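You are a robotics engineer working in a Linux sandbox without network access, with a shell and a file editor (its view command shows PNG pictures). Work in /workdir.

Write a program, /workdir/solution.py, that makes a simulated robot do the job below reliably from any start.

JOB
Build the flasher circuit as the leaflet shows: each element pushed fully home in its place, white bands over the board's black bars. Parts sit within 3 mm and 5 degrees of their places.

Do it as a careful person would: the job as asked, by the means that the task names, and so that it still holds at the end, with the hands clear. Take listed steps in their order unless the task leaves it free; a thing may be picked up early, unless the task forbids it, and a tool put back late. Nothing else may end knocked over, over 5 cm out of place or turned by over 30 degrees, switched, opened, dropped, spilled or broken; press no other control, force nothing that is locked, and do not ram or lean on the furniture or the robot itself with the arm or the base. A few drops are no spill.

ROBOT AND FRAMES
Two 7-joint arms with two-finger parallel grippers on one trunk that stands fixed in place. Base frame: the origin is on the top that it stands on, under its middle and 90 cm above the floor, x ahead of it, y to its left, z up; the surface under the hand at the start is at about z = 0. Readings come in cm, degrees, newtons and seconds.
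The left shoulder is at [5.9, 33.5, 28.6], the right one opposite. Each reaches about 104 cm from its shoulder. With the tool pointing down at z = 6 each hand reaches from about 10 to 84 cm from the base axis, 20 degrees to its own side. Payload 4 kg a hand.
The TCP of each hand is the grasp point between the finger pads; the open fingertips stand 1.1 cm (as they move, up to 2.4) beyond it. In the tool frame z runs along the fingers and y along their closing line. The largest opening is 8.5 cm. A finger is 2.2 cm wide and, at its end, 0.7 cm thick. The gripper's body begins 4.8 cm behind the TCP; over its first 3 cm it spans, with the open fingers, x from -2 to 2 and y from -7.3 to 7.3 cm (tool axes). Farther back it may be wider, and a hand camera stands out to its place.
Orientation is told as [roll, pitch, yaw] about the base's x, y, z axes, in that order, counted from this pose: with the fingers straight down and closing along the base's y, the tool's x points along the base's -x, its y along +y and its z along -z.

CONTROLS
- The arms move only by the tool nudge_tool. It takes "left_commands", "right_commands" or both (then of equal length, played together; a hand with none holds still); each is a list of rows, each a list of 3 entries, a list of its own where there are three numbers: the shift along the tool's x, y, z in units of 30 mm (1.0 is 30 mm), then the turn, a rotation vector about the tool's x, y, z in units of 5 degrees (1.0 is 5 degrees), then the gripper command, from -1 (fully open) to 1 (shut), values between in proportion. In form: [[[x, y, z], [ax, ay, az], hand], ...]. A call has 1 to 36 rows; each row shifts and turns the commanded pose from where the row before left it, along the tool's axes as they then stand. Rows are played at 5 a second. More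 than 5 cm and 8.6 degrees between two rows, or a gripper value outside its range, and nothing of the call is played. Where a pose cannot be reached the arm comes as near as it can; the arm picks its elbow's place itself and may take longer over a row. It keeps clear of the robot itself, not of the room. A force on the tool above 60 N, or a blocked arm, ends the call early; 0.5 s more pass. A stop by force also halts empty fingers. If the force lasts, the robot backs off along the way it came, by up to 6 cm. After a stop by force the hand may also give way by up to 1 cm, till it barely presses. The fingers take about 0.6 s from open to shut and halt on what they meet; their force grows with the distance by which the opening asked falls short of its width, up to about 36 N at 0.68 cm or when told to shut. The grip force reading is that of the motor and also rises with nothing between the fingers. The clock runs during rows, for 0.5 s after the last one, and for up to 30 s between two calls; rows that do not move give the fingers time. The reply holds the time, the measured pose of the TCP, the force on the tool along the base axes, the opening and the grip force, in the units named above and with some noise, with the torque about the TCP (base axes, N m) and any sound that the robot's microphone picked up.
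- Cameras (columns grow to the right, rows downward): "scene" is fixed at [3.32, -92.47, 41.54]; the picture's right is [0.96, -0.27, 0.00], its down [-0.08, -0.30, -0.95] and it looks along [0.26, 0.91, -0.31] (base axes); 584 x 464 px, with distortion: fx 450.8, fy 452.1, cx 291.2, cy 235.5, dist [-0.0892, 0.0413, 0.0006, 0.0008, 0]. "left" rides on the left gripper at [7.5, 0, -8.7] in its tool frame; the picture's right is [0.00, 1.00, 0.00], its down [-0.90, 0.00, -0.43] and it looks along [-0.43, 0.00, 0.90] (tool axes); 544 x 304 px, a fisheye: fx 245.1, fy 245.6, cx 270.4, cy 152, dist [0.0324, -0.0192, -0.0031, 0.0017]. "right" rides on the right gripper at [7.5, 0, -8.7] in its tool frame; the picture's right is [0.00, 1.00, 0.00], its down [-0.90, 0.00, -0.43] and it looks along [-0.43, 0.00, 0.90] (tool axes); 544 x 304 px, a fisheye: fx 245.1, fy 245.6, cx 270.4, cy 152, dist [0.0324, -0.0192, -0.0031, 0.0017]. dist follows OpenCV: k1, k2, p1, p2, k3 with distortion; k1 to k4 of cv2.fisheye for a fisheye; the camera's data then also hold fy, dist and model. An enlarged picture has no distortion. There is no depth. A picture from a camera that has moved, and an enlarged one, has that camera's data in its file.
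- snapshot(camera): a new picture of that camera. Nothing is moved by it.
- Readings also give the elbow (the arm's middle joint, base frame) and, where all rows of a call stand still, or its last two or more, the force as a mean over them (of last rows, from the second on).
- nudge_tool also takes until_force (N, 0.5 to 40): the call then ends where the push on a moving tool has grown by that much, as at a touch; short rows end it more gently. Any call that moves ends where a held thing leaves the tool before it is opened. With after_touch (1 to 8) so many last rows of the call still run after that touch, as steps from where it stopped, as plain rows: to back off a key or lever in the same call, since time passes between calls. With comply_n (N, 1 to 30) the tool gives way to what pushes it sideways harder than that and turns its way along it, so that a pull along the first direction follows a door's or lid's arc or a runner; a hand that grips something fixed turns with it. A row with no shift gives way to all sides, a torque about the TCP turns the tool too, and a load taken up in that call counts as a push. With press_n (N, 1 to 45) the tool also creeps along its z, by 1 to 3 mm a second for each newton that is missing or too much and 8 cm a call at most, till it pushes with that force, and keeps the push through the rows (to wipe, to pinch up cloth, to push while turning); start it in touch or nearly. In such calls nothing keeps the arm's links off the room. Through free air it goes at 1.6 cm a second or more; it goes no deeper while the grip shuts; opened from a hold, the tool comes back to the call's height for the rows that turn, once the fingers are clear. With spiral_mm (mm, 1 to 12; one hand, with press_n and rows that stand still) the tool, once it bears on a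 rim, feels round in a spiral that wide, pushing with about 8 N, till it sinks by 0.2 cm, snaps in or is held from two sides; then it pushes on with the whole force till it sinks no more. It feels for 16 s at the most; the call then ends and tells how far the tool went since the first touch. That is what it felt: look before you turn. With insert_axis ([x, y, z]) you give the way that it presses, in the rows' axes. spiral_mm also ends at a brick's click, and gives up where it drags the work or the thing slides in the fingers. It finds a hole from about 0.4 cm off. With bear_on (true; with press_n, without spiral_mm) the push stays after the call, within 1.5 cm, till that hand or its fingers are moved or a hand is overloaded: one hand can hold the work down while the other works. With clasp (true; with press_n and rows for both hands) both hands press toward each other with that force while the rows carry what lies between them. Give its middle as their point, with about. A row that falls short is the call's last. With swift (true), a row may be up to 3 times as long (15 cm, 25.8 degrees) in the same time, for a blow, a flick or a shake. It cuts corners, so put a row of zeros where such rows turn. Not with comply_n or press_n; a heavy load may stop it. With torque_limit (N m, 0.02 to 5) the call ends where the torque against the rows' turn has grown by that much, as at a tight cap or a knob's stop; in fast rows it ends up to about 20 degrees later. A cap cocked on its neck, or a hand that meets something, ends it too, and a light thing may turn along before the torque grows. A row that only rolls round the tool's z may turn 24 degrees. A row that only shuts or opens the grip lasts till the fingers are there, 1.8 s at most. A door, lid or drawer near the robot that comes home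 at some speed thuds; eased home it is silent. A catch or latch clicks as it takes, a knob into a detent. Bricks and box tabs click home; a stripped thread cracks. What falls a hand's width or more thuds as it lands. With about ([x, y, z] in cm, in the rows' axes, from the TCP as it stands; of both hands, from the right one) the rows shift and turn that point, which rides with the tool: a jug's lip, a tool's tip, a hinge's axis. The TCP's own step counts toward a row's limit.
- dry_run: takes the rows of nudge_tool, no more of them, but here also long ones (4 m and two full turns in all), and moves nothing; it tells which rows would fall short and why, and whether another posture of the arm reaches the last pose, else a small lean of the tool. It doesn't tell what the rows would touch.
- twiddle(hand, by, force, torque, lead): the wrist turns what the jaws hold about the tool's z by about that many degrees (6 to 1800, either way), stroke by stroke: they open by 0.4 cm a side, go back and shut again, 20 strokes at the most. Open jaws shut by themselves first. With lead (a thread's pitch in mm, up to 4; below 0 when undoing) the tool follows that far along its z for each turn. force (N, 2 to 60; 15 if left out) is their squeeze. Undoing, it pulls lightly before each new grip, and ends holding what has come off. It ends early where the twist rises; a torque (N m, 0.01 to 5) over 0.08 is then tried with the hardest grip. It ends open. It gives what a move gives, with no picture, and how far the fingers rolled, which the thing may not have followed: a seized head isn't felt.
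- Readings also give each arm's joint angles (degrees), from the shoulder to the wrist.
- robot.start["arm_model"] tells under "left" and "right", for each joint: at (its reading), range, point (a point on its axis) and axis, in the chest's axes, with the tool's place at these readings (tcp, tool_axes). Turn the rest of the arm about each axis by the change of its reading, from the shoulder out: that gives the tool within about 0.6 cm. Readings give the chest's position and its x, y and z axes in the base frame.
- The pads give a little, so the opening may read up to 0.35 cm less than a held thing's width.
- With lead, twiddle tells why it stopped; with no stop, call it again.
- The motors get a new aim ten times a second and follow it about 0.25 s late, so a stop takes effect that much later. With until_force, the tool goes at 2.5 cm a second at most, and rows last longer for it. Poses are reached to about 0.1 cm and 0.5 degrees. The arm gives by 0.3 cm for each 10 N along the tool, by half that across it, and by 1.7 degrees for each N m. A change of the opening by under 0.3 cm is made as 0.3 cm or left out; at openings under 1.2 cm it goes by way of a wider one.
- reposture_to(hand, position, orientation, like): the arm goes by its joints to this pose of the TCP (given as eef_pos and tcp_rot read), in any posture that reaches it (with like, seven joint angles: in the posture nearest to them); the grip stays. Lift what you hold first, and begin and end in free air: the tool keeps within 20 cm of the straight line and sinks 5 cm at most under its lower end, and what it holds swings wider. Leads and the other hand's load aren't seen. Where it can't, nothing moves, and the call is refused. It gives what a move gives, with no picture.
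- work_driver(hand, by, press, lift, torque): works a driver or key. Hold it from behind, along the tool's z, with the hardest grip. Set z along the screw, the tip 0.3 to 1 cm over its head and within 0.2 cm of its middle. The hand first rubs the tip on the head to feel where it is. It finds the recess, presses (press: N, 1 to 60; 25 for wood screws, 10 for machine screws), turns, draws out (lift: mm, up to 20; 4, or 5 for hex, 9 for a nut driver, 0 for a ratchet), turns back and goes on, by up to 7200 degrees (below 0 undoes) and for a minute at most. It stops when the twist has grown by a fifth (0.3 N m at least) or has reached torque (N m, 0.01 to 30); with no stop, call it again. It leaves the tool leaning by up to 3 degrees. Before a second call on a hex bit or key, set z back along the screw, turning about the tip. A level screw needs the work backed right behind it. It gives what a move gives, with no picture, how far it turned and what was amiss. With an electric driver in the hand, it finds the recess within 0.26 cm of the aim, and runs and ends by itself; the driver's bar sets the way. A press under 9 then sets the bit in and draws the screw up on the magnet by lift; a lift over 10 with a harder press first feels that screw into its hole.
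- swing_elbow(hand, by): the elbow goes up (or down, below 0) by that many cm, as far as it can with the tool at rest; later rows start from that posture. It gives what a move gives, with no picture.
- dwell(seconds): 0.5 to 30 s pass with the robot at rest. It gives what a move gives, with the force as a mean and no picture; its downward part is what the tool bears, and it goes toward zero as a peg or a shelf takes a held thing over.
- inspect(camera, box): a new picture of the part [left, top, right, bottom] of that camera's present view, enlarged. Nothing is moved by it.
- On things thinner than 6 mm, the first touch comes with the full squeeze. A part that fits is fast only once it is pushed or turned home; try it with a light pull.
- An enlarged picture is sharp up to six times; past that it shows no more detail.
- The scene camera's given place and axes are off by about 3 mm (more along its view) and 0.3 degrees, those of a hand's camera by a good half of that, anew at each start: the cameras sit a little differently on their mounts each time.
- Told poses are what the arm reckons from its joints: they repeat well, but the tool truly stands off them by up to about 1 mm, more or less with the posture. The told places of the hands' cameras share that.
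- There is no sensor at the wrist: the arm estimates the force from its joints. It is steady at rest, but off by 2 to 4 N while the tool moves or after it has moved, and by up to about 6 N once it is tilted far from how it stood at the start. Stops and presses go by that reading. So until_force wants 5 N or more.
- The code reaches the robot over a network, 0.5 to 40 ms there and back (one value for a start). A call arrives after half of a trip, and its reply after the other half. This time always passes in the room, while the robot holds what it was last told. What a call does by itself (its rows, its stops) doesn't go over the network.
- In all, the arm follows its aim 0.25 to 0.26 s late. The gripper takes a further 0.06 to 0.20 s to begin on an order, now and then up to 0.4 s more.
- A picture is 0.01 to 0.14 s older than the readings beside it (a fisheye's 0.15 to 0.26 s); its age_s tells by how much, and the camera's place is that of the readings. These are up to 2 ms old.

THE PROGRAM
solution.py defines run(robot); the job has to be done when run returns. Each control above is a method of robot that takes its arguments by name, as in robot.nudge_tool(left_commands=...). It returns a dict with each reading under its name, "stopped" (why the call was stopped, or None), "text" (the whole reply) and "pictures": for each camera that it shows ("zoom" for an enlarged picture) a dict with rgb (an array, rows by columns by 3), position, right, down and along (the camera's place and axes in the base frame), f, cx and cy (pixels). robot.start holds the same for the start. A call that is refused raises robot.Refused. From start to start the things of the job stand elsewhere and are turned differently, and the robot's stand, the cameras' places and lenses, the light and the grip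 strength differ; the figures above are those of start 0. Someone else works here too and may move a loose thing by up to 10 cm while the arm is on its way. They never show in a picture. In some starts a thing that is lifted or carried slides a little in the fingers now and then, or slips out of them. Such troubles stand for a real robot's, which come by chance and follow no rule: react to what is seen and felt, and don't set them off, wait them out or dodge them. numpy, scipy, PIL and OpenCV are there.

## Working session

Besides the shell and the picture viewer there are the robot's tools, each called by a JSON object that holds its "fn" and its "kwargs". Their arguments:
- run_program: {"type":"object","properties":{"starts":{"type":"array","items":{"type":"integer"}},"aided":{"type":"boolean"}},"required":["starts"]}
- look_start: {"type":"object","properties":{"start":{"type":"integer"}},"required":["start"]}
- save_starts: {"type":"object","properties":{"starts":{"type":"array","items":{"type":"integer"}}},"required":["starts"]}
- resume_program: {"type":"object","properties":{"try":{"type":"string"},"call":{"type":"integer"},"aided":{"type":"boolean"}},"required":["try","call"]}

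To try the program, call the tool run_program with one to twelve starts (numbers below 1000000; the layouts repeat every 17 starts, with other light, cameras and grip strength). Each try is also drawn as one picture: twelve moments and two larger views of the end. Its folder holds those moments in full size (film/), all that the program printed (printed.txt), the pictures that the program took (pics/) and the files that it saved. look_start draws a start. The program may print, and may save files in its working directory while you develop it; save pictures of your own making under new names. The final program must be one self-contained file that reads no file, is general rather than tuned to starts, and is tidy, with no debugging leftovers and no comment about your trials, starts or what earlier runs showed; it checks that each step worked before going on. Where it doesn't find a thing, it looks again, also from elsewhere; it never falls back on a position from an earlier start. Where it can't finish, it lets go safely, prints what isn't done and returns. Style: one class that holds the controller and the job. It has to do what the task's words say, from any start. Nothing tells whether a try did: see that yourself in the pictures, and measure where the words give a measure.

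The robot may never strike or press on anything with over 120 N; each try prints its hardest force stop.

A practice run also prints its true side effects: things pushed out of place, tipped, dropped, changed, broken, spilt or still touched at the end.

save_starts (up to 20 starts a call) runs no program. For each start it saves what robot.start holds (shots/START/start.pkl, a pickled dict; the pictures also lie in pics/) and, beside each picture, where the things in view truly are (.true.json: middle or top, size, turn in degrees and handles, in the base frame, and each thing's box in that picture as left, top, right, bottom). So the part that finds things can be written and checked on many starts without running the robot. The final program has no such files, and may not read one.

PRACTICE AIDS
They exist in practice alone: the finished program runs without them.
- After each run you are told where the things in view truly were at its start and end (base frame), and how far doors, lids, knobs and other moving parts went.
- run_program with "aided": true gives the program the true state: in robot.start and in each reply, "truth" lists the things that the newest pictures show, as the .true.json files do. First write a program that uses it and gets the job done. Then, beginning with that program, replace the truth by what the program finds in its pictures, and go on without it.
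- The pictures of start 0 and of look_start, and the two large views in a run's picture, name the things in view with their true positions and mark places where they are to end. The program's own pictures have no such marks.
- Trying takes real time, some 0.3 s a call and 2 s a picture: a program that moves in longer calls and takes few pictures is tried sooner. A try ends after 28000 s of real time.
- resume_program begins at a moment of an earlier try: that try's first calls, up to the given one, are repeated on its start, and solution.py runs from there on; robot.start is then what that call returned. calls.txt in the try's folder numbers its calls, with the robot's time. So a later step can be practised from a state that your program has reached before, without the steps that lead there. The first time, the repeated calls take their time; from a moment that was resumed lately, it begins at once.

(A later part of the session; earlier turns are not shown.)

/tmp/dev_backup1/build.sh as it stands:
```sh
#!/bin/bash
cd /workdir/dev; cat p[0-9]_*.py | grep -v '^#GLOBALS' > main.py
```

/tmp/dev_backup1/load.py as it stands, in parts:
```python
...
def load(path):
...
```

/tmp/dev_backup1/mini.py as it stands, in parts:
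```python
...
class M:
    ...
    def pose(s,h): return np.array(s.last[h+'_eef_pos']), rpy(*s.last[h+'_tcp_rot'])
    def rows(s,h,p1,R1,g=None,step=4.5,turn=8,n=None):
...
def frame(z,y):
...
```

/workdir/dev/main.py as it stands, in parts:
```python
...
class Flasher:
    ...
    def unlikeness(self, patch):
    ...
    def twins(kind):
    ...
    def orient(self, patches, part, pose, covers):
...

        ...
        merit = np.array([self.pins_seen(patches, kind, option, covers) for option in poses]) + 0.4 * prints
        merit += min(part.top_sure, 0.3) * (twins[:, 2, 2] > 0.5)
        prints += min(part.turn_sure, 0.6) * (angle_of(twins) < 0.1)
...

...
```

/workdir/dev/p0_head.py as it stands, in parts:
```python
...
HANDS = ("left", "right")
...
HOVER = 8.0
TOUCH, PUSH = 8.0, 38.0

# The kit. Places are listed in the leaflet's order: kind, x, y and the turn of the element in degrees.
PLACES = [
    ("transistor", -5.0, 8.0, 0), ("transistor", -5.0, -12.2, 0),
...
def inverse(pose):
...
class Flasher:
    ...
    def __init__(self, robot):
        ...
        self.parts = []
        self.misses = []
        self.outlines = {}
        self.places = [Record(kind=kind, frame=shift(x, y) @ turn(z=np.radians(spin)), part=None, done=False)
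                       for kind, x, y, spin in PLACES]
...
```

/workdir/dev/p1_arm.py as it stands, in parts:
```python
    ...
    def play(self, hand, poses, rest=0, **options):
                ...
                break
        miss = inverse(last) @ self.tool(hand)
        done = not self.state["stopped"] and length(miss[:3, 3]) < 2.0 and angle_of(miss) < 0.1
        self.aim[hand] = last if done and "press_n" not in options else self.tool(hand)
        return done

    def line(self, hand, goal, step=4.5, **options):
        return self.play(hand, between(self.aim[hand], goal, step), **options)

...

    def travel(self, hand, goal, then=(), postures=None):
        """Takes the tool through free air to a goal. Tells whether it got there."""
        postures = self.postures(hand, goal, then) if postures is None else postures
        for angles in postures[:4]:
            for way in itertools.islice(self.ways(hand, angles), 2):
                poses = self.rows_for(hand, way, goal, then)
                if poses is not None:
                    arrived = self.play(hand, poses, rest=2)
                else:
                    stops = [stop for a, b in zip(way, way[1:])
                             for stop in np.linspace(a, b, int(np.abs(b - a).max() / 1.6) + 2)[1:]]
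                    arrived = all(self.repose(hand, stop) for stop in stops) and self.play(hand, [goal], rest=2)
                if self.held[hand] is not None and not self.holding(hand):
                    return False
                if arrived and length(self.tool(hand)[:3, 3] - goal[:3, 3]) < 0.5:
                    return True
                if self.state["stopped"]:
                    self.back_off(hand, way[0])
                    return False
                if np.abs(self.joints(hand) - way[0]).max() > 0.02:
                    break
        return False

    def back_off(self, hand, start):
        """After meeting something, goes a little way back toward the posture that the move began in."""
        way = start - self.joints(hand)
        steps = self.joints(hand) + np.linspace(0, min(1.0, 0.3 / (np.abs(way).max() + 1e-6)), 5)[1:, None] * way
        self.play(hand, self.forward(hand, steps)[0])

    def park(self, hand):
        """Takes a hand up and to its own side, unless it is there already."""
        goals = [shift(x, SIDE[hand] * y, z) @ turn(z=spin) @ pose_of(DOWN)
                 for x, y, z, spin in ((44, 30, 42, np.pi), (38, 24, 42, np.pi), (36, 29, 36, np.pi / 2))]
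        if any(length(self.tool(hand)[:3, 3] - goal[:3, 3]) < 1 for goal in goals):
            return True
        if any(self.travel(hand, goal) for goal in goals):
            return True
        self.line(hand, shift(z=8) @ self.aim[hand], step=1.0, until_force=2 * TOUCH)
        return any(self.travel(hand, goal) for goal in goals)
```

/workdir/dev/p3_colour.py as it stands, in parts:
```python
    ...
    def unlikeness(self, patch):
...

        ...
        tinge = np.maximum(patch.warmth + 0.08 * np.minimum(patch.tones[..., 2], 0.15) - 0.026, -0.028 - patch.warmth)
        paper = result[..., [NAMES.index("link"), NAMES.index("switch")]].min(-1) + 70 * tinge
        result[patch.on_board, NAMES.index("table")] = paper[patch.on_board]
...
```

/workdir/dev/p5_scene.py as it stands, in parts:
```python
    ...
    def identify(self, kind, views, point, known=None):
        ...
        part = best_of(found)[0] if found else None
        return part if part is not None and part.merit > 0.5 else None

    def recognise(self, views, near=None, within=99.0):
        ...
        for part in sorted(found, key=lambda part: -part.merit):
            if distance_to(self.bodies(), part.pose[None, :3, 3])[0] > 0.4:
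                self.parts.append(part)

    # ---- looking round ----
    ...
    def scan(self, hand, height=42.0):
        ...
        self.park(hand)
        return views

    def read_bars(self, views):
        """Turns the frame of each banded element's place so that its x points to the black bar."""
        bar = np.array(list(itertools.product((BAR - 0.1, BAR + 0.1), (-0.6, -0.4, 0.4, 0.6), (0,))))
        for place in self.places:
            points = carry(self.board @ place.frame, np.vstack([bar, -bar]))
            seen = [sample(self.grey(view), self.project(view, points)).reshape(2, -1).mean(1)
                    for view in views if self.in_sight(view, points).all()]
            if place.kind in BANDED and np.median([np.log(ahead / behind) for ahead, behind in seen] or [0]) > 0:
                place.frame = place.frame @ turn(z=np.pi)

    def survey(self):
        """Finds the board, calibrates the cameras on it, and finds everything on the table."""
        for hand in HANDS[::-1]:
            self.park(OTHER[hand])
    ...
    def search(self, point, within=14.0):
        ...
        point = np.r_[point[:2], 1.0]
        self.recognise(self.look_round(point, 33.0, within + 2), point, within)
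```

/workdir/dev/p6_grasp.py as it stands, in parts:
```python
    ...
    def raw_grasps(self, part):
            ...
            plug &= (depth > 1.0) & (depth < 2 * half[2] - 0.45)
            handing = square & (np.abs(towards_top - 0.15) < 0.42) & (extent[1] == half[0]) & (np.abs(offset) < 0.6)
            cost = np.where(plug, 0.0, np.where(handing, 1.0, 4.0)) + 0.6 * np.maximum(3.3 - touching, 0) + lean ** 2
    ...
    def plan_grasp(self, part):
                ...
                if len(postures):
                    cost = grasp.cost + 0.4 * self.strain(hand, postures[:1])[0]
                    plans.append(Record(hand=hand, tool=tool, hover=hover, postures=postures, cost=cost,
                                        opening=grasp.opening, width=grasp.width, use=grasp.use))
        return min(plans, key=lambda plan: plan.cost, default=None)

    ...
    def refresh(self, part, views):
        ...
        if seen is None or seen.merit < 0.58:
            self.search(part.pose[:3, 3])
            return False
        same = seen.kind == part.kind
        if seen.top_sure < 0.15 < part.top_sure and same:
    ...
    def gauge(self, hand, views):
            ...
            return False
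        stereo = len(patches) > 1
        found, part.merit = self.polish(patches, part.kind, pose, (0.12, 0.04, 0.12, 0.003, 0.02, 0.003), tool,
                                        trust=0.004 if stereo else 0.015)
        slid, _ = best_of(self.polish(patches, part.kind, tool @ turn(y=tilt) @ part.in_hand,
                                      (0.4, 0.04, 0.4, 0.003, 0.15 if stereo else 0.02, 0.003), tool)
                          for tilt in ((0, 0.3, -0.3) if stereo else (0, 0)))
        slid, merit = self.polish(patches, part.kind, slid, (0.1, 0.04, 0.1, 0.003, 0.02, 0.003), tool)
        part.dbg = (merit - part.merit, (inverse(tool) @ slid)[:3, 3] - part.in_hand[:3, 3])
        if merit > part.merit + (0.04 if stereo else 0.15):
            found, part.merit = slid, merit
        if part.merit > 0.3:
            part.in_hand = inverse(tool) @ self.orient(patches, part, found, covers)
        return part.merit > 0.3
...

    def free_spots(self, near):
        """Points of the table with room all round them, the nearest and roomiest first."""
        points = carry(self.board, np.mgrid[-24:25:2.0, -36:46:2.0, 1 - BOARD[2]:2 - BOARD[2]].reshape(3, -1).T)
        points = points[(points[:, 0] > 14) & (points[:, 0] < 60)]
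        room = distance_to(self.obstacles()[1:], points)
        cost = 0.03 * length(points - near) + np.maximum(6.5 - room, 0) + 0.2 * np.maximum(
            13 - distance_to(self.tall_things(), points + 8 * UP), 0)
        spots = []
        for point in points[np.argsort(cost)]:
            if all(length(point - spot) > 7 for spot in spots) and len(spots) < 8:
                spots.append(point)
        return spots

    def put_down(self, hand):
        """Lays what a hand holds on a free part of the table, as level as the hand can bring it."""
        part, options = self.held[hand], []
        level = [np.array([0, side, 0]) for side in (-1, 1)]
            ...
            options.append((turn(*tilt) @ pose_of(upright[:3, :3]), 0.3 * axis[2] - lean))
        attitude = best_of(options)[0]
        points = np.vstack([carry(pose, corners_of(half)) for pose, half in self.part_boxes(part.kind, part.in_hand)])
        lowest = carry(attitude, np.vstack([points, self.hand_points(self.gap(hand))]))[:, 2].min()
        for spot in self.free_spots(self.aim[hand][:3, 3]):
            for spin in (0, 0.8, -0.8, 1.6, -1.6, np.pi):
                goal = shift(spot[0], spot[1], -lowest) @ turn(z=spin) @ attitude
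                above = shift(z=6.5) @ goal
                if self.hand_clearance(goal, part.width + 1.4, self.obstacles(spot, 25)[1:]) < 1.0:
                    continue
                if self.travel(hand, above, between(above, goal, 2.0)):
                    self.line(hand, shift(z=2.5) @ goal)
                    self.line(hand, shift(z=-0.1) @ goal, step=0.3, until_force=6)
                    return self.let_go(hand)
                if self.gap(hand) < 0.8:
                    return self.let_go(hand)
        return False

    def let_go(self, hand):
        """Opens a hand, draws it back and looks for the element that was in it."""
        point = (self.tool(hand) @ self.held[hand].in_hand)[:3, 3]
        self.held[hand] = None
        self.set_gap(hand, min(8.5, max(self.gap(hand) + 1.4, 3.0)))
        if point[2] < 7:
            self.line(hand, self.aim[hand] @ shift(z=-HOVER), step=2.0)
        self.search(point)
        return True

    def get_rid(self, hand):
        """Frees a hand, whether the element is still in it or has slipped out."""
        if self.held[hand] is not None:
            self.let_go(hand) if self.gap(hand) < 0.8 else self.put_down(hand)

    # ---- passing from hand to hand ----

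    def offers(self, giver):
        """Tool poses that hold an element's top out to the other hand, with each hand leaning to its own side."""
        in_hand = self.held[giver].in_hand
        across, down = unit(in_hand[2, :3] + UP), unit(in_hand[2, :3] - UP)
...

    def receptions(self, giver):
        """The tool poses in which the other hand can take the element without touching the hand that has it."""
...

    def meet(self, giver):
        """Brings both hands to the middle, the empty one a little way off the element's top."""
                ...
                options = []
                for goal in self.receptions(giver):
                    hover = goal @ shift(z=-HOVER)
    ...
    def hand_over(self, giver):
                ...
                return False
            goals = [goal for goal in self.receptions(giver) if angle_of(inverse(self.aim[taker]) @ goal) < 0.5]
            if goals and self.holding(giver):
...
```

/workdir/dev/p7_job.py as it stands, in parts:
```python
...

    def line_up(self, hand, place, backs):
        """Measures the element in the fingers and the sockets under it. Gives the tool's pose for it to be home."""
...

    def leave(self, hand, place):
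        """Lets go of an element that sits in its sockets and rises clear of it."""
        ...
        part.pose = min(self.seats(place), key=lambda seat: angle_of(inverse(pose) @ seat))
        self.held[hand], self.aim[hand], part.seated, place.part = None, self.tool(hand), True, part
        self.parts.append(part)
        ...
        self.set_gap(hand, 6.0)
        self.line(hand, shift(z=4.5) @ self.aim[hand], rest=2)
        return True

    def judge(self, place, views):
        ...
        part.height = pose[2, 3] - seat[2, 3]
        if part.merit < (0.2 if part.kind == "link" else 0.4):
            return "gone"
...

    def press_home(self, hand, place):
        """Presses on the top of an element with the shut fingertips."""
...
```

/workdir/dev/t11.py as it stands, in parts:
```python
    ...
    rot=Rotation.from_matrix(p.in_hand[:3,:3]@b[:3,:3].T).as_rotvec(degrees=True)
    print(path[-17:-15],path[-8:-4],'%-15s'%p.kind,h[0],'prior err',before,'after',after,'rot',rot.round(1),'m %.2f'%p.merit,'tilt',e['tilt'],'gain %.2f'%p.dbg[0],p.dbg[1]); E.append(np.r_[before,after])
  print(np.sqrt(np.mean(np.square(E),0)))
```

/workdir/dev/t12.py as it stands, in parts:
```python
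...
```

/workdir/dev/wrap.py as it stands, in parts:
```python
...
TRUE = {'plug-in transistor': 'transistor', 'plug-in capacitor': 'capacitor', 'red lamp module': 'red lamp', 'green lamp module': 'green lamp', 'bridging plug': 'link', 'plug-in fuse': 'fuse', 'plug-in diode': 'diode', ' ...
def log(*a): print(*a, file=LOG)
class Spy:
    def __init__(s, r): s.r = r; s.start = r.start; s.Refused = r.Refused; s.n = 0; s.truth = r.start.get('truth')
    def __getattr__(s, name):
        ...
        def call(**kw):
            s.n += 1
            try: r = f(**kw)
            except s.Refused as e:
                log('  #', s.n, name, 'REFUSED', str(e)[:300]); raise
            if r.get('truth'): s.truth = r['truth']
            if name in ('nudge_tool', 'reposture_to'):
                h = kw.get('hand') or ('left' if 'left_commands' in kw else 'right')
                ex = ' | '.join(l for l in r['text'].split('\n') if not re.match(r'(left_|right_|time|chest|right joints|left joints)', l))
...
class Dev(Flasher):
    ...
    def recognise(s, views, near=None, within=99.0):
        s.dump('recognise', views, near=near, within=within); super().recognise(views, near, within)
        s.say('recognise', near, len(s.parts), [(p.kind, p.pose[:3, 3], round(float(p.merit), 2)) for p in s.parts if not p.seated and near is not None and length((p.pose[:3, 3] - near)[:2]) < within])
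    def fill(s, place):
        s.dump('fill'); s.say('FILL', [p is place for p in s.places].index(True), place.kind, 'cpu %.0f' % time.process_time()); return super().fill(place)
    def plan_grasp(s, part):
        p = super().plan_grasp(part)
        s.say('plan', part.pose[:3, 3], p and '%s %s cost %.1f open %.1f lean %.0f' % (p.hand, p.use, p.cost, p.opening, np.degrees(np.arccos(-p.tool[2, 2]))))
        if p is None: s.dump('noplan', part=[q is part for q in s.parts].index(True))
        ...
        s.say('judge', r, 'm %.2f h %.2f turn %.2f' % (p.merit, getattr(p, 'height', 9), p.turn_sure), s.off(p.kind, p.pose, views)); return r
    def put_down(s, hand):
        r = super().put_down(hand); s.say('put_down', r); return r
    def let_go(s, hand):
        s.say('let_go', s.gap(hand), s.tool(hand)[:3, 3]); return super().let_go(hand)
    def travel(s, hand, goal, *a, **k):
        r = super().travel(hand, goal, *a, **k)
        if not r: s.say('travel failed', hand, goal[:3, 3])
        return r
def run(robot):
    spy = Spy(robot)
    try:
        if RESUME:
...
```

View /workdir/pics/b.png

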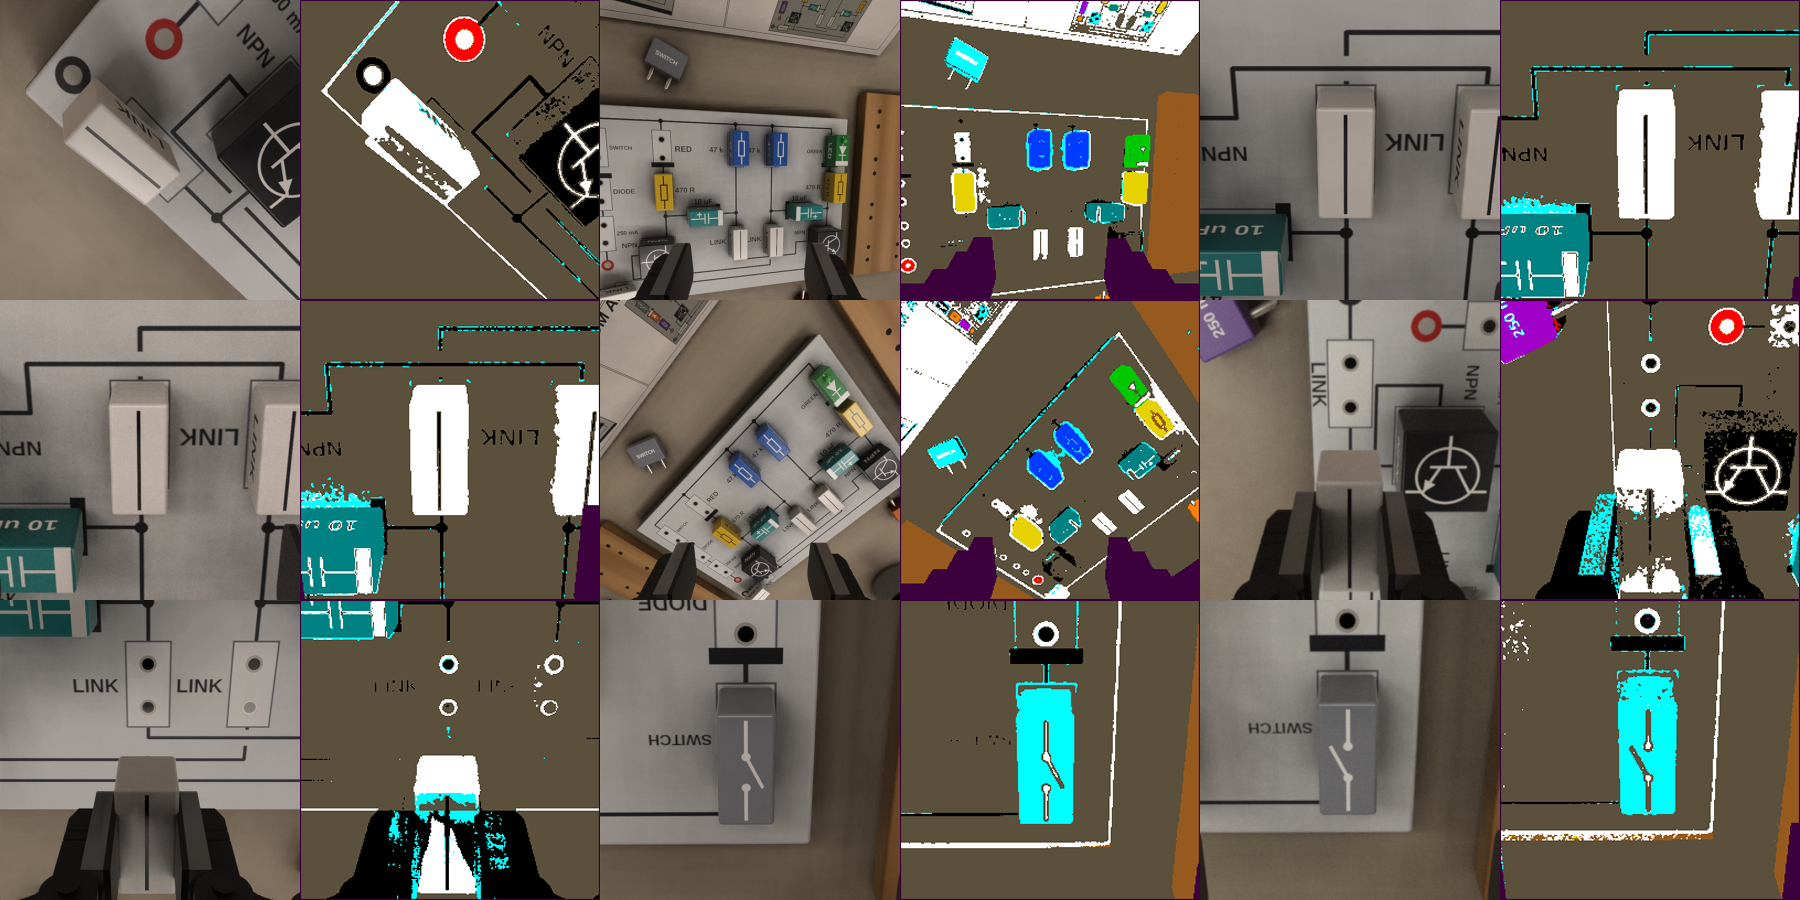

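```bash
cd /workdir/dev; sed -i 's/\.min(-1) + 70 \* tinge/.min(-1) + 70 * np.maximum(tinge, -0.024)/' p3_colour.py; ./build.sh; time OMP_NUM_THREADS=1 python3 t6.py | cut -c1-200; OMP_NUM_THREADS=1 python3 t12.py ../runs/013_start44/recognise_1919.pkl
```

```text
17 cpu 2.2 15.0 med [0.17 0.6  0.87]
20 cpu 1.9 17.9 med [0.13 0.86 0.85]
21 cpu 2.5 18.7 med [0.16 0.51 0.93]
  EXTRA link [24.98  7.31  1.37] merit 0.55 s1
24 cpu 2.1 13.6 med [0.09 0.4  0.9 ]
25 cpu 2.1 16.5 med [0.13 0.46 0.86]
  EXTRA switch [44.15 10.49  3.25] merit 0.54 s1
26 cpu 1.9 13.7 med [0.13 0.32 0.91]
  red lamp [56.7, 25.3, 0.9] tilt 90 dp [0.06 0.06 0.85] dyaw 0 dtilt 90 merit 0.96 lvl True top 0.83 turn 0.00 s1
27 cpu 2.0 16.6 med [0.17 1.12 0.83]
28 cpu 1.9 13.3 med [0.1  0.64 0.92]
  transistor [45.5, -17.3, 2.5] tilt 0 dp [ 0.02 -0.05 -0.5 ] dyaw 0 dtilt 0 merit 1.22 lvl True top 0.30 turn 0.49 s1
29 cpu 2.0 16.2 med [0.14 0.56 0.96]
30 cpu 2.0 16.4 med [0.13 0.44 0.9 ]
31 cpu 2.1 14.2 med [0.14 0.94 0.86]
  link [37.7, -3.8, 1.4] tilt 40 dp [-0.03 -0.02 -0.01] dyaw -0 dtilt -12 merit 0.80 lvl False top 0.17 turn 1.00 s1
  EXTRA diode [46.54  3.7   3.65] merit 0.52 s1
  EXTRA link [25.   27.2   1.57] merit 0.50 s1
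32 cpu 2.0 14.9 med [0.14 0.33 0.9 ]
diode [14.39 -8.32  0.85] 0.95 True 
fuse [34.41 37.26  0.85] 0.88 True 
red lamp [23.53 40.08  0.85] 0.84 True 
link [42.87 -2.26  0.85] 0.82 True 
switch [45.18  9.51  0.85] 0.81 True 
switch [39.48  3.4   1.15] 0.56 False BAD
link [ 65.43 -37.19   1.42] 0.53 False BAD
switch [36.33  0.34  3.25] 0.50 True BAD
{('bridging plug', (43.6, -2.2, 0.9), 90), ('bridging plug', (25.5, 2.6, 2.7), 0), ('bridging plug', (25.5, -1.8, 2.7), 0)}
real	1m49.703s
user	3m32.290s
sys	0m1.889s
```

```bash
cd /workdir/dev; python3 - <<'E'
def sub(path, old, new):
    s=open(path).read(); assert s.count(old)==1,(path,old[:60],s.count(old)); open(path,'w').write(s.replace(old,new))
def cut(path, start, end, new):
    s=open(path).read(); a=s.index(start); b=s.index(end,a) if end else len(s); open(path,'w').write(s[:a]+new+s[b:])

# ---- head
sub('p0_head.py',"        self.misses = []\n","        self.misses = []\n        self.phantoms = []\n")
# ---- arm
cut('p1_arm.py','''        miss = inverse(last) @ self.tool(hand)
''','    def line(','''        miss = inverse(last) @ self.tool(hand)
        astray = 0.0 if length(self.force(hand)) > 12 else max(length(miss[:3, 3]), 15 * angle_of(miss))
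        self.aim[hand] = self.tool(hand) if self.state["stopped"] or astray > 0.45 or "press_n" in options else last
        return not self.state["stopped"] and astray < 1.0

''')
cut('p1_arm.py','    def travel(','    def back_off(','''    def travel(self, hand, goal, then=(), postures=None):
        """Takes the tool through free air to a goal. Tells whether it got there, with whatever it carries."""
        if self.held[hand] is not None and not self.holding(hand):
            return False
        postures = self.postures(hand, goal, then) if postures is None else postures
        for angles in postures[:4]:
            for way in itertools.islice(self.ways(hand, angles), 2):
                poses = self.rows_for(hand, way, goal, then)
                if poses is not None:
                    self.play(hand, poses, rest=2)
                else:
                    all(self.repose(hand, stop) for a, b in zip(way, way[1:])
                        for stop in np.linspace(a, b, int(np.abs(b - a).max() / 1.6) + 2)[1:])
                if self.held[hand] is not None and not self.holding(hand):
                    return False
                if self.state["stopped"]:
                    self.back_off(hand, way[0])
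                    return False
                miss = inverse(goal) @ self.aim[hand]
                if length(miss[:3, 3]) < 3 and angle_of(miss) < 0.2:
                    if poses is not None and np.allclose(miss, np.eye(4), atol=1e-4) or self.line(hand, goal, rest=2):
                        return self.held[hand] is None or self.holding(hand)
                if np.abs(self.joints(hand) - way[0]).max() > 0.02:
                    break
        return False

''')
cut('p1_arm.py','    def park(',None,'''    def park(self, hand):
        """Takes a hand to its own side, unless it is there already: high up if it is empty, else low."""
        spots = [(44, 30, 42, np.pi), (38, 24, 42, np.pi), (36, 29, 36, np.pi / 2)]
        if self.held[hand] is not None:
            spots = [(36, 26, 16, np.pi / 2), (40, 24, 20, np.pi), (36, 29, 26, np.pi / 2)]
        goals = [shift(x, SIDE[hand] * y, z) @ turn(z=spin) @ pose_of(DOWN) for x, y, z, spin in spots]
        if any(length(self.tool(hand)[:3, 3] - goal[:3, 3]) < 1 for goal in goals):
            return True
        if any(self.travel(hand, goal) for goal in goals):
            return True
        if self.tool(hand)[2, 3] < 40:
            self.line(hand, shift(z=8) @ self.aim[hand], step=1.0, until_force=2 * TOUCH)
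        return any(self.travel(hand, goal) for goal in goals)
''')
# ---- board
sub('p2_board.py','''                    return view
        return None
''','''                    return view
        return None

    def follow_board(self, hand):
        """Looks whether the board has been moved, and if so moves what is known of it and of its elements."""
        before = self.board
        view = self.find_board(hand)
        after, self.board = self.board, before
        if view is not None:
            old, new = (len(self.centre_marks(view, board, self.marks(), 0.3)[0]) for board in (before, after))
            if new >= old + 4 and angle_of(inverse(before) @ after) < 1:
                self.board = after
                for part in self.parts:
                    part.pose = after @ inverse(before) @ part.pose if part.seated else part.pose
''')
# ---- scene
sub('p5_scene.py',"part.merit > 0.5 else None","part.merit > 0.48 else None")
sub('p5_scene.py','''            if distance_to(self.bodies(), part.pose[None, :3, 3])[0] > 0.4:
                self.parts.append(part)
''','''            point = part.pose[:3, 3]
            if self.missing(part.kind):
                credible = part.merit > 0.62 or all(length(point - phantom) > 2.5 for phantom in self.phantoms)
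            else:
                credible = part.merit > 0.7 and any(other.kind == part.kind and not other.seated for other in self.parts)
            if credible and distance_to(self.bodies(), point[None])[0] > 0.4:
                self.parts.append(part)

    def missing(self, kind):
        """Whether fewer elements of a kind are known than the circuit has."""
        known = self.parts + [part for part in self.held.values() if part is not None]
        return sum(part.kind == kind for part in known) < sum(place.kind == kind for place in self.places)
''')
sub('p5_scene.py','''        self.recognise(self.look_round(point, 33.0, within + 2), point, within)
''','''        self.recognise(self.look_round(point, 19.0 + within, within + 2), point, within)

    def look_over(self):
        """Looks over the whole table anew."""
        views, height = [], self.random.uniform(36, 44)
        for hand in HANDS:
            self.park(OTHER[hand])
            views += self.scan(hand, height)
        if len(views) > 20:
            self.find_fixtures(views)
        self.recognise(views)
''')
# ---- grasp
sub('p6_grasp.py',"(np.abs(towards_top - 0.15) < 0.42)","(np.abs(towards_top - 0.25) < 0.52)")
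sub('p6_grasp.py','''                    cost = grasp.cost + 0.4 * self.strain(hand, postures[:1])[0]
                    plans.append(Record(hand=hand, tool=tool, hover=hover, postures=postures, cost=cost,
                                        opening=grasp.opening, width=grasp.width, use=grasp.use))
''','''                    awkward = grasp.use == "pass" and not self.receptions(part.kind, part.pose, tool, grasp.width, 0.4)
                    cost = grasp.cost + 0.4 * self.strain(hand, postures[:1])[0] + 3.0 * awkward
                    plans.append(Record(hand=hand, tool=tool, hover=hover, postures=postures, cost=cost, width=grasp.width,
                                        opening=grasp.opening, use="move" if awkward else grasp.use))
''')
sub('p6_grasp.py','''            self.search(part.pose[:3, 3])
            return False
''','''            self.phantoms.append(part.pose[:3, 3])
            self.search(part.pose[:3, 3])
            return False
''')
cut('p6_grasp.py','        stereo = len(patches) > 1\n','        if part.merit > 0.3:\n','''        found, part.merit = self.polish(patches, part.kind, pose, (0.12, 0.04, 0.12, 0.003, 0.02, 0.003), tool,
                                        trust=0.004 if len(patches) > 1 else 0.015)
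        if len(patches) > 1:
            slid, _ = best_of(self.polish(patches, part.kind, tool @ turn(y=tilt) @ part.in_hand,
                                          (0.45, 0.04, 0.45, 0.003, 0.15, 0.003), tool) for tilt in (0, 0.3, -0.3))
            slid, merit = self.polish(patches, part.kind, slid, (0.1, 0.04, 0.1, 0.003, 0.03, 0.003), tool)
            found, part.merit = best_of([(found, part.merit), (slid, merit - 0.04)])
        else:
            part.top_sure = max(part.top_sure, 0.3)
''')
cut('p6_grasp.py','    def free_spots(','    def put_down(','''    def free_spots(self, near):
        """Points of the table with room all round them: first those that are near, roomy and easy for both arms."""
        points = carry(self.board, np.mgrid[-24:25:2.0, -36:46:2.0, 1 - BOARD[2]:2 - BOARD[2]].reshape(3, -1).T)
        points = points[(points[:, 0] > 14) & (points[:, 0] < 60)]
        cost = 0.02 * length(points - near) + 0.1 * np.maximum(length(points - (36, 0, 1)) - 22, 0)
        cost += np.maximum(6.5 - distance_to(self.obstacles()[1:], points), 0)
        cost += 0.2 * np.maximum(13 - distance_to(self.tall_things(), points + 8 * UP), 0)
        for miss in self.misses:
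            cost += np.exp(-(length((points - miss[:3, 3])[:, :2]) / 5) ** 2)
        spots = []
        for point in points[np.argsort(cost)]:
            if all(length(point - spot) > 6 for spot in spots) and len(spots) < 12:
                spots.append(point)
        return spots

''')
cut('p6_grasp.py','        attitude = best_of(options)[0]\n','    # ---- passing from','''        points = np.vstack([carry(pose, corners_of(half)) for pose, half in self.part_boxes(part.kind, part.in_hand)])
        for attitude in (best_of(options)[0], pose_of(upright[:3, :3])):
            lowest = carry(attitude, np.vstack([points, self.hand_points(self.gap(hand))]))[:, 2].min()
            for spot, spin in itertools.product(self.free_spots(self.aim[hand][:3, 3]), (0, 0.8, -0.8, 1.6, -1.6, np.pi)):
                if self.gap(hand) < 0.25:
                    return
                part.width, goal = self.gap(hand), shift(spot[0], spot[1], -lowest) @ turn(z=spin) @ attitude
                above = shift(z=6.5) @ goal
                if self.hand_clearance(goal, part.width + 1.4, self.obstacles(spot, 25)[1:]) > 1.0:
                    if self.travel(hand, above, between(above, goal, 2.0)):
                        self.line(hand, shift(z=3.0) @ goal)
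                        self.line(hand, shift(z=-0.3) @ goal, step=0.3, until_force=6)
                        return

    def let_go(self, hand):
        """Opens a hand, draws it back and looks for the element that was in it, further and further afield."""
        part, self.held[hand] = self.held[hand], None
        point = (self.tool(hand) @ part.in_hand)[:3, 3]
        self.set_gap(hand, min(8.5, self.gap(hand) + 1.4))
        if point[2] < 7:
            self.line(hand, self.aim[hand] @ shift(z=-HOVER), step=2.0)
        self.set_gap(hand, 8.5)
        self.search(point)
        if self.missing(part.kind):
            self.search(point, 20.0)
        if self.missing(part.kind):
            self.look_over()

    def get_rid(self, hand):
        """Frees a hand, whether the element is still in it or has slipped out."""
        if self.held[hand] is not None and self.gap(hand) > 0.25:
            self.put_down(hand)
        if self.held[hand] is not None and (self.gap(hand) < 0.25 or self.tool(hand)[2, 3] < 8):
            self.let_go(hand)

''')
cut('p6_grasp.py','    def receptions(','    def meet(','''    def receptions(self, kind, pose, tool, gap, margin=0.2):
        """The tool poses in which a hand can take an element without touching the hand that has it."""
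        boxes = [(tool @ box, half) for box, half in self.hand_boxes(gap)]
        goals = [pose @ self.hold(kind, spin) for spin in np.arange(0, 4, 1 if kind == "transistor" else 2) * np.pi / 2]
        return [goal for goal in goals if self.hand_clearance(goal, 2 * HALF[kind][1] + 1.6, boxes) > margin]

    def takings(self, giver):
        part, tool = self.held[giver], self.tool(giver)
        return self.receptions(part.kind, tool @ part.in_hand, tool, self.gap(giver))

''')
sub('p6_grasp.py',"for goal in self.receptions(giver):","for goal in self.takings(giver):")
sub('p6_grasp.py',"for goal in self.receptions(giver) if","for goal in self.takings(giver) if")
# ---- job
cut('p7_job.py','    def line_up(','    def leave(','''    def side_view(self, hand, point):
        """A picture of what a hand holds, taken by the other hand from low down on its own side."""
        other, views = OTHER[hand], []
        for bearing, rise in ((0, 0.45), (0.6, 0.45), (-0.6, 0.45), (0, 0.7), (0.9, 0.6)):
            way = np.array([np.sin(bearing), SIDE[other] * np.cos(bearing), 0]) * np.cos(rise) + UP * np.sin(rise)
            views = views or self.look(other, point + 28 * way, point, radius=4.2)
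        self.park(other)
        return views

    def line_up(self, hand, place, attempt):
        """Measures the element in the fingers and the sockets under it. Gives the tool's pose for it to be home."""
        part, goal, careful = self.held[hand], None, attempt > 0
        for back in np.roll([(-2.0, 0, 0), (-3.0, 2.0, 0), (-3.0, -2.0, 0), (-0.5, 0, 0)], -attempt, axis=0):
            if not self.hover_over(hand, place, back):
                return None
            point = (self.tool(hand) @ part.in_hand)[:3, 3]
            views = self.side_view(hand, point) if careful else []
            views.append(self.picture(hand, point + 0.3 * (self.seats(place)[0][:3, 3] - point), 5.4))
            seen, error = self.gauge(hand, views), self.socket_error(views[-1], place)
            if not seen or part.merit < FAIR.get(part.kind, 0.6) and not careful:
                careful = True
            elif error is not None:
                goals = [shift(*error) @ seat @ inverse(part.in_hand) for seat in self.seats(place)]
                goal = next((goal for goal in goals if angle_of(inverse(self.aim[hand]) @ goal) < 0.4), None)
                if goal is not None and part.turn_sure > 0.3:
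                    break
        return goal

    def feel_in(self, hand, goal):
        """Lowers the pins gently, and feels round if they bear on the board. Tells whether they are in."""
        self.play(hand, [shift(z=5.5) @ goal, shift(z=4.5) @ goal])
        if not self.line(hand, shift(z=PIN_LENGTH + 0.7) @ goal, step=0.5, until_force=TOUCH, rest=1):
            return False
        self.settle(hand, shift(z=PIN_LENGTH + 0.7) @ goal, rounds=2)
        self.line(hand, shift(z=-1.55) @ self.aim[hand], step=0.2, until_force=TOUCH)
        touched = self.tool(hand)[:3, 3]
        if self.holding(hand) and touched[2] - goal[2, 3] > 0.9:
            self.play(hand, [], rest=4, press_n=12, spiral_mm=4, insert_axis=(-self.tool(hand)[2, :3]).tolist())
        went = self.tool(hand)[:3, 3] - touched
        deep = self.tool(hand)[2, 3] - goal[2, 3] < 0.9
        return self.holding(hand) and length(went[:2]) < 0.5 and (deep or went[2] < -0.55)

    def push(self, hand, height):
        """Pushes straight down on what stops the tool at a height, then eases off. Tells whether it snapped."""
        self.line(hand, shift(z=height - 2.3 - self.aim[hand][2, 3]) @ self.aim[hand], step=0.25, until_force=PUSH)
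        snapped = "snap" in self.state["text"]
        if length(self.force(hand)) > 12:
            self.line(hand, shift(z=self.tool(hand)[2, 3] - self.aim[hand][2, 3]) @ self.aim[hand], step=0.8)
        return snapped

    def plug_in(self, hand, place):
        """Sets the pins into their sockets and pushes. Tells whether the element went in."""
        for attempt in range(3):
            goal = self.line_up(hand, place, attempt)
            if goal is None or not self.holding(hand):
                return False
            if self.feel_in(hand, goal):
                self.held[hand].snapped = ("snap" in self.state["text"]) | self.push(hand, goal[2, 3])
                self.leave(hand, place)
                return True
            self.line(hand, shift(z=goal[2, 3] + 5.5 - self.aim[hand][2, 3]) @ self.aim[hand], step=1.5)
        return False

''')
sub('p7_job.py',"self.held[hand], self.aim[hand], part.seated, place.part = None, self.tool(hand), True, part","self.held[hand], part.seated, place.part = None, True, part")
sub('p7_job.py','''        self.line(hand, shift(z=4.5) @ self.aim[hand], rest=2)
        return True
''','''        self.line(hand, shift(z=4.5) @ self.aim[hand], rest=2)
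''')
sub('p7_job.py','''if part.merit < (0.2 if part.kind == "link" else 0.4):''','''if part.merit < 0.42:''')
cut('p7_job.py','    def press_home(',None,'''    def press_home(self, place):
        """Presses on the top of an element with the shut fingertips."""
        part, options = place.part, []
        top = part.pose @ shift(0.5 * ("lamp" in part.kind), 0, HALF[part.kind][2] + self.tip(0))
        for hand in HANDS:
            self.park(hand)
        for hand, spin in itertools.product(HANDS, np.arange(4) * np.pi / 2):
            goal = top @ turn(z=spin) @ pose_of(DOWN)
            postures = self.postures(hand, shift(z=5) @ goal, between(shift(z=5) @ goal, goal, 2.0))
            if len(postures) and self.held[hand] is None:
                options.append((self.strain(hand, postures[:1])[0], hand, goal, postures))
        for _, hand, goal, postures in sorted(options, key=lambda option: option[0]):
            if self.travel(hand, shift(z=5) @ goal, postures=postures):
                self.set_gap(hand, 0)
                if not self.line(hand, shift(z=-0.3) @ goal, step=0.3, until_force=TOUCH):
                    part.snapped |= self.push(hand, goal[2, 3]) or self.tool(hand)[2, 3] < goal[2, 3] + 0.2
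                self.line(hand, shift(z=6.0) @ goal, step=1.5)
                self.set_gap(hand, 8.5)
                return

    def secure(self, place, views):
        """Checks an element in its place, presses it if it stands high and frees the place if it is wrong."""
        part, point = place.part, place.part.pose[:3, 3]
        verdict = self.judge(place, views)
        for presses_left in (2, 1, 0):
            if verdict != "home":
                verdict = self.judge(place, self.look_round(point, 21.0, 5.0))
            if verdict != "high" or not presses_left:
                break
            self.press_home(place)
        if verdict != "home":
            place.part, part.seated = None, False
            self.search(point, 10.0)

    def check_board(self):
        """Looks at every element on the board once more."""
        for side in (-1, 1):
            places = [place for place in self.places if place.part is not None and side * place.frame[1, 3] > 0]
            views = self.look_round(self.spot(0, 7.5 * side, BOARD[2]), 24.0, 12.0) if places else []
            for place in places:
                self.secure(place, views)

    # ---- the job ----

    def loose(self, kind):
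        """The loose elements of a kind, those on the board and those that have given no trouble first."""
        def trouble(part):
            on_board = distance_to([self.board_box()], part.pose[None, :3, 3] - 2.5 * UP)[0] < 0 and part.merit > 0.62
            return sum(length(miss[:2, 3] - part.pose[:2, 3]) < 3 for miss in self.misses) - 9 * on_board - 4 * part.merit

        return sorted((part for part in self.parts if part.kind == kind and not part.seated), key=trouble)

    def clear_hands(self):
        """Empties both hands and takes them out of the way."""
        for hand in HANDS:
            self.get_rid(hand)
        for hand in HANDS:
            self.park(hand)

    def fill(self, place):
        """One go at a place: picks an element, turns it upright if need be and plugs it in."""
        part = self.loose(place.kind)[0]
        plan = self.pick(part)
        if plan is None:
            return
        hand = OTHER[plan.hand] if plan.use == "pass" else plan.hand
        if plan.use == "move" or plan.use == "pass" and not self.hand_over(plan.hand):
            self.misses.append(plan.tool)
            self.park(OTHER[plan.hand])
        elif self.plug_in(hand, place):
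            self.secure(place, [self.picture(hand, part.pose[:3, 3], 4.5)])
        elif self.holding(hand):
            self.park(hand)
            self.follow_board(OTHER[hand])
            self.park(OTHER[hand])
            self.get_rid(hand)
            self.search(self.seats(place)[0][:3, 3], 8.0)

    def work_on(self, place):
        """Has several goes at a place, and looks over the table when no element for it is known."""
        looks = 0
        for _ in range(GOES):
            if place.part is not None:
                return
            self.clear_hands()
            if self.loose(place.kind):
                self.fill(place)
            elif looks < 2:
                self.look_over()
                looks += 1

    def build(self):
        """Does the job, and prints what is left undone."""
        if not self.survey():
            print("Not done: the board was not found, so nothing was built.")
            return
        for _ in range(3):
            for place in self.places:
                self.work_on(place)
            self.clear_hands()
            self.check_board()
            if all(place.part is not None for place in self.places):
                break
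        self.clear_hands()
        for place in self.places:
            if place.part is None:
                print("Not done: the %s at (%.1f, %.1f) on the board." % (place.kind, *place.frame[:2, 3]))
''')
sub('p0_head.py',"TOUCH, PUSH = 8.0, 38.0\n","TOUCH, PUSH = 8.0, 38.0\nGOES = 12\nFAIR = {\"link\": 0.38, \"switch\": 0.45}\n")
sub('p0_head.py',", part=None, done=False)",", part=None)")
E
./build.sh; sed -i "s/,'gain %.2f'%p.dbg\[0\],p.dbg\[1\]/,'top %.2f'%p.top_sure/" t11.py; OMP_NUM_THREADS=1 python3 t11.py | cut -c1-175 | grep -E 'link|switch|^\['; cat > t14.py <<'E'
from redo import *
import sys
for path in sorted(glob.glob(sys.argv[1])):
    f,V,d=undump(path); pl=f.places[d['place']]; p=pl.part
    if p.kind not in sys.argv[2:] and len(sys.argv)>2: continue
    print(path[-17:],p.kind,len(V),f.judge(pl,V),'m %.2f h %.2f'%(p.merit,p.height))
E
OMP_NUM_THREADS=1 python3 t14.py '../runs/013*/judge_*' link switch transistor
```

```text
36 1667 link            r prior err [ 0.07 -0.02  0.1 ] after [0.13 0.05 0.13] rot [-0.   0.1 -0. ] m 0.56 tilt 1 top 0.14
36 1704 link            l prior err [ 0.17 -0.03  0.09] after [-0.01  0.    0.02] rot [ 0.  0. -0.] m 0.56 tilt 1 top 0.15
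36 1743 link            r prior err [-0.06 -0.02  0.11] after [ 0.08 -0.06  0.09] rot [ 0.  -0.1 -0. ] m 0.56 tilt 0 top 0.13
36 1799 link            r prior err [-0.02 -0.03  0.08] after [ 0.09 -0.09  0.05] rot [-0.  0. -0.] m 0.56 tilt 3 top 0.30
36 1865 link            r prior err [-0.01 -0.06  0.21] after [ 0.09 -0.09  0.14] rot [-0.  -0.1  0. ] m 0.59 tilt 2 top 0.16
36 1916 switch          r prior err [-0.    0.01  0.03] after [ 0.03 -0.02  0.13] rot [0.  0.3 0. ] m 0.52 tilt 1 top 0.22
44 1553 link            l prior err [-0.12  0.1  -0.03] after [-0.1   0.1  -0.04] rot [ 0.  1. -0.] m 0.65 tilt 0 top 0.20
44 1592 link            r prior err [ 0.09 -0.03 -0.08] after [ 0.03 -0.04 -0.05] rot [-0. -0. -0.] m 0.54 tilt 0 top 0.15
44 1630 link            l prior err [-0.25 -0.05  0.06] after [-0.06 -0.01  0.13] rot [ 0.  -0.1 -0. ] m 0.55 tilt 2 top 0.19
44 1668 link            r prior err [ 0.1   0.04 -0.07] after [ 0.    0.07 -0.02] rot [-0.  -0.5  0. ] m 0.59 tilt 2 top 0.24
44 1943 link            r prior err [ 0.16 -0.02 -0.09] after [ 0.02  0.03 -0.08] rot [ 0. -0. -0.] m 0.59 tilt 0 top 0.14
44 2253 link            r prior err [ 0.07 -0.05 -0.06] after [ 0.04  0.02 -0.01] rot [ 0.  1. -0.] m 0.62 tilt 1 top 0.11
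44 2359 switch          l prior err [-0.01 -0.04 -0.01] after [0.03 0.   0.17] rot [ 0.  1. -0.] m 0.53 tilt 1 top 0.22
[0.11 0.05 0.11 0.09 0.06 0.12]
36/judge_0091.pkl transistor 1 home m 1.30 h -0.03
36/judge_0201.pkl transistor 1 home m 0.90 h 0.03
36/judge_1678.pkl link 1 home m 0.76 h -0.06
36/judge_1715.pkl link 1 home m 0.89 h 0.21
36/judge_1886.pkl link 1 home m 0.81 h -0.06
36/judge_1927.pkl switch 1 home m 0.64 h -0.32
44/judge_0093.pkl transistor 1 home m 1.32 h -0.09
44/judge_0142.pkl transistor 1 home m 0.95 h 0.03
44/judge_1603.pkl link 1 home m 0.77 h 0.12
44/judge_1641.pkl link 1 home m 0.78 h 0.02
44/judge_2265.pkl link 1 home m 0.44 h 0.24
44/judge_2279.pkl link 3 gone m 0.38 h 0.78
44/judge_2293.pkl link 3 gone m 0.36 h 0.85
44/judge_2307.pkl link 3 gone m 0.39 h 0.76
44/judge_2370.pkl switch 1 home m 0.63 h -0.07
```

```bash
cd /workdir/dev; cat > ed.py <<'E'
def sub(path, old, new):
    s=open(path).read(); assert s.count(old)==1,(path,old[:60],s.count(old)); open(path,'w').write(s.replace(old,new))
def cut(path, start, end, new):
    s=open(path).read(); a=s.index(start); b=s.index(end,a) if end else len(s); open(path,'w').write(s[:a]+new+s[b:])
E
python3 - <<'E'
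from ed import *
sub('p7_job.py',"if part.merit < 0.42:","if part.merit < (0.45 if len(patches) > 1 else 0.6):")
sub('p4_fit.py',"merit += min(part.top_sure, 0.3) * (twins[:, 2, 2] > 0.5)","merit += min(part.top_sure, 0.5) * (twins[:, 2, 2] > 0.5)")
sub('p6_grasp.py',"part.top_sure = max(part.top_sure, 0.3)","part.top_sure = 0.5")
sub('wrap.py',"s.n = 0; s.truth","s.n = 0; s.armed = None; s.truth")
sub('wrap.py','''            s.n += 1
''','''            s.n += 1
            if name == 'nudge_tool' and s.armed and len(kw.get(s.armed[0] + '_commands', [])) > 5:
                key = s.armed[0] + '_commands'; rows = kw[key]; k = RNG.integers(3, len(rows)); g = 1 - (s.armed[1] + 1.2) / 4.25
                kw = {key: rows[:k - 2] + [r[:2] + [g] for r in rows[k - 2:k + 1]] + [[[0, 0, 0], [0, 0, 0], g]] * 2 + [[[0, 0, 0], [0, 0, 0], 1.0]] * 5}
                s.armed = None; log('@', s.n, 't0 INJECT drop at row', k, 'of', len(rows))
''')
sub('wrap.py',"def log(*a)","RNG = np.random.default_rng(int(os.getcwd().split('start')[-1]))\ndef log(*a)")
sub('wrap.py',"            if r.get('truth'): s.truth = r['truth']\n","            if r.get('truth'): s.truth = r['truth']\n            if r.get('time', 0) > LIMIT: raise RuntimeError('time limit')\n")
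sub('wrap.py',"np.arccos(-p.tool[2, 2])","np.arccos(min(1, -p.tool[2, 2]))")
sub('wrap.py','''        r = super().travel(hand, goal, *a, **k)
        if not r: s.say('travel failed', hand, goal[:3, 3])
''','''        s.robot.armed = (hand, s.gap(hand)) if s.holding(hand) and RNG.random() < DROPS else None
        n = s.robot.n; r = super().travel(hand, goal, *a, **k); s.robot.armed = None
        if not r and s.robot.n > n: s.say('travel failed', hand, goal[:3, 3], s.state['stopped'])
''')
sub('wrap.py',"    def put_down(s, hand):\n        r = super().put_down(hand); s.say('put_down', r); return r\n",'''    def put_down(s, hand):
        super().put_down(hand); s.say('put_down', s.tool(hand)[:3, 3])
    def feel_in(s, hand, goal):
        n = s.robot.n; r = super().feel_in(hand, goal); s.say('feel_in', r, 'spiral' * ('spiral' in s.robot.last), 'h %.2f' % (s.tool(hand)[2, 3] - goal[2, 3])); return r
    def look_over(s):
        s.say('look_over'); super().look_over()
    def follow_board(s, hand):
        super().follow_board(hand); s.say('follow_board', s.board[:2, 3])
    def check_board(s):
        s.dump('fill'); s.say('CHECK'); super().check_board()
''')
sub('wrap.py',"            try: r = f(**kw)\n","            s.last = ' '.join(kw)\n            try: r = f(**kw)\n")
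sub('wrap.py',"[(p.kind, p.pose[:3, 3], round(float(p.merit), 2)) for p in s.parts if not p.seated and near is not None and length((p.pose[:3, 3] - near)[:2]) < within])","' | '.join('%s %s m%.2f %s' % (p.kind, p.pose[:3, 3].round(1), p.merit, s.off(p.kind, p.pose, views)) for p in s.parts if not p.seated and (p.merit < 0.65 if near is None else length((p.pose[:3, 3] - near)[:2]) < within)))")
sub('wrap.py','''    def fill(s, place):
        s.dump('fill'); s.say(''','''    def clear_hands(s):
        super().clear_hands(); s.dump('fill')
    def fill(s, place):
        s.say(''')
sub('wrap.py',"s.dump('fill'); s.say('CHECK')","s.say('CHECK')")
E
cat > mk.sh <<'E'
#!/bin/bash
# usage: [DROPS=0.15] [LIMIT=2600] mk.sh [resume.pkl]
cd /workdir/dev; ./build.sh; (echo "import os; os.environ['OMP_NUM_THREADS']=os.environ['OPENBLAS_NUM_THREADS']='1'"; cat main.py wrap.py; echo "RESUME = '$1'; DROPS = ${DROPS:-0}; LIMIT = ${LIMIT:-2400}") > ../solution.py; python3 -m py_compile ../solution.py && python3 -m pyflakes ../solution.py 2>/dev/null | head
E
DROPS=0.12 LIMIT=2300 ./mk.sh
python3 -c "
import pickle,numpy as np
A=pickle.load(open('../allt.pkl','rb'))
for k in sorted(A):
    v=A[k].values() if isinstance(A[k],dict) else A[k]
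    print(k,[(e['name'][-6:],e['tilt']) for e in v if min(abs(e['tilt']-t) for t in (0,90,180))>5])
"
```

```text
0 []
1 []
2 []
3 []
4 []
5 []
6 []
7 []
8 [('sistor', 66)]
9 []
10 []
11 []
12 [('sistor', 16)]
13 []
14 [('g plug', 40)]
15 []
16 []
```

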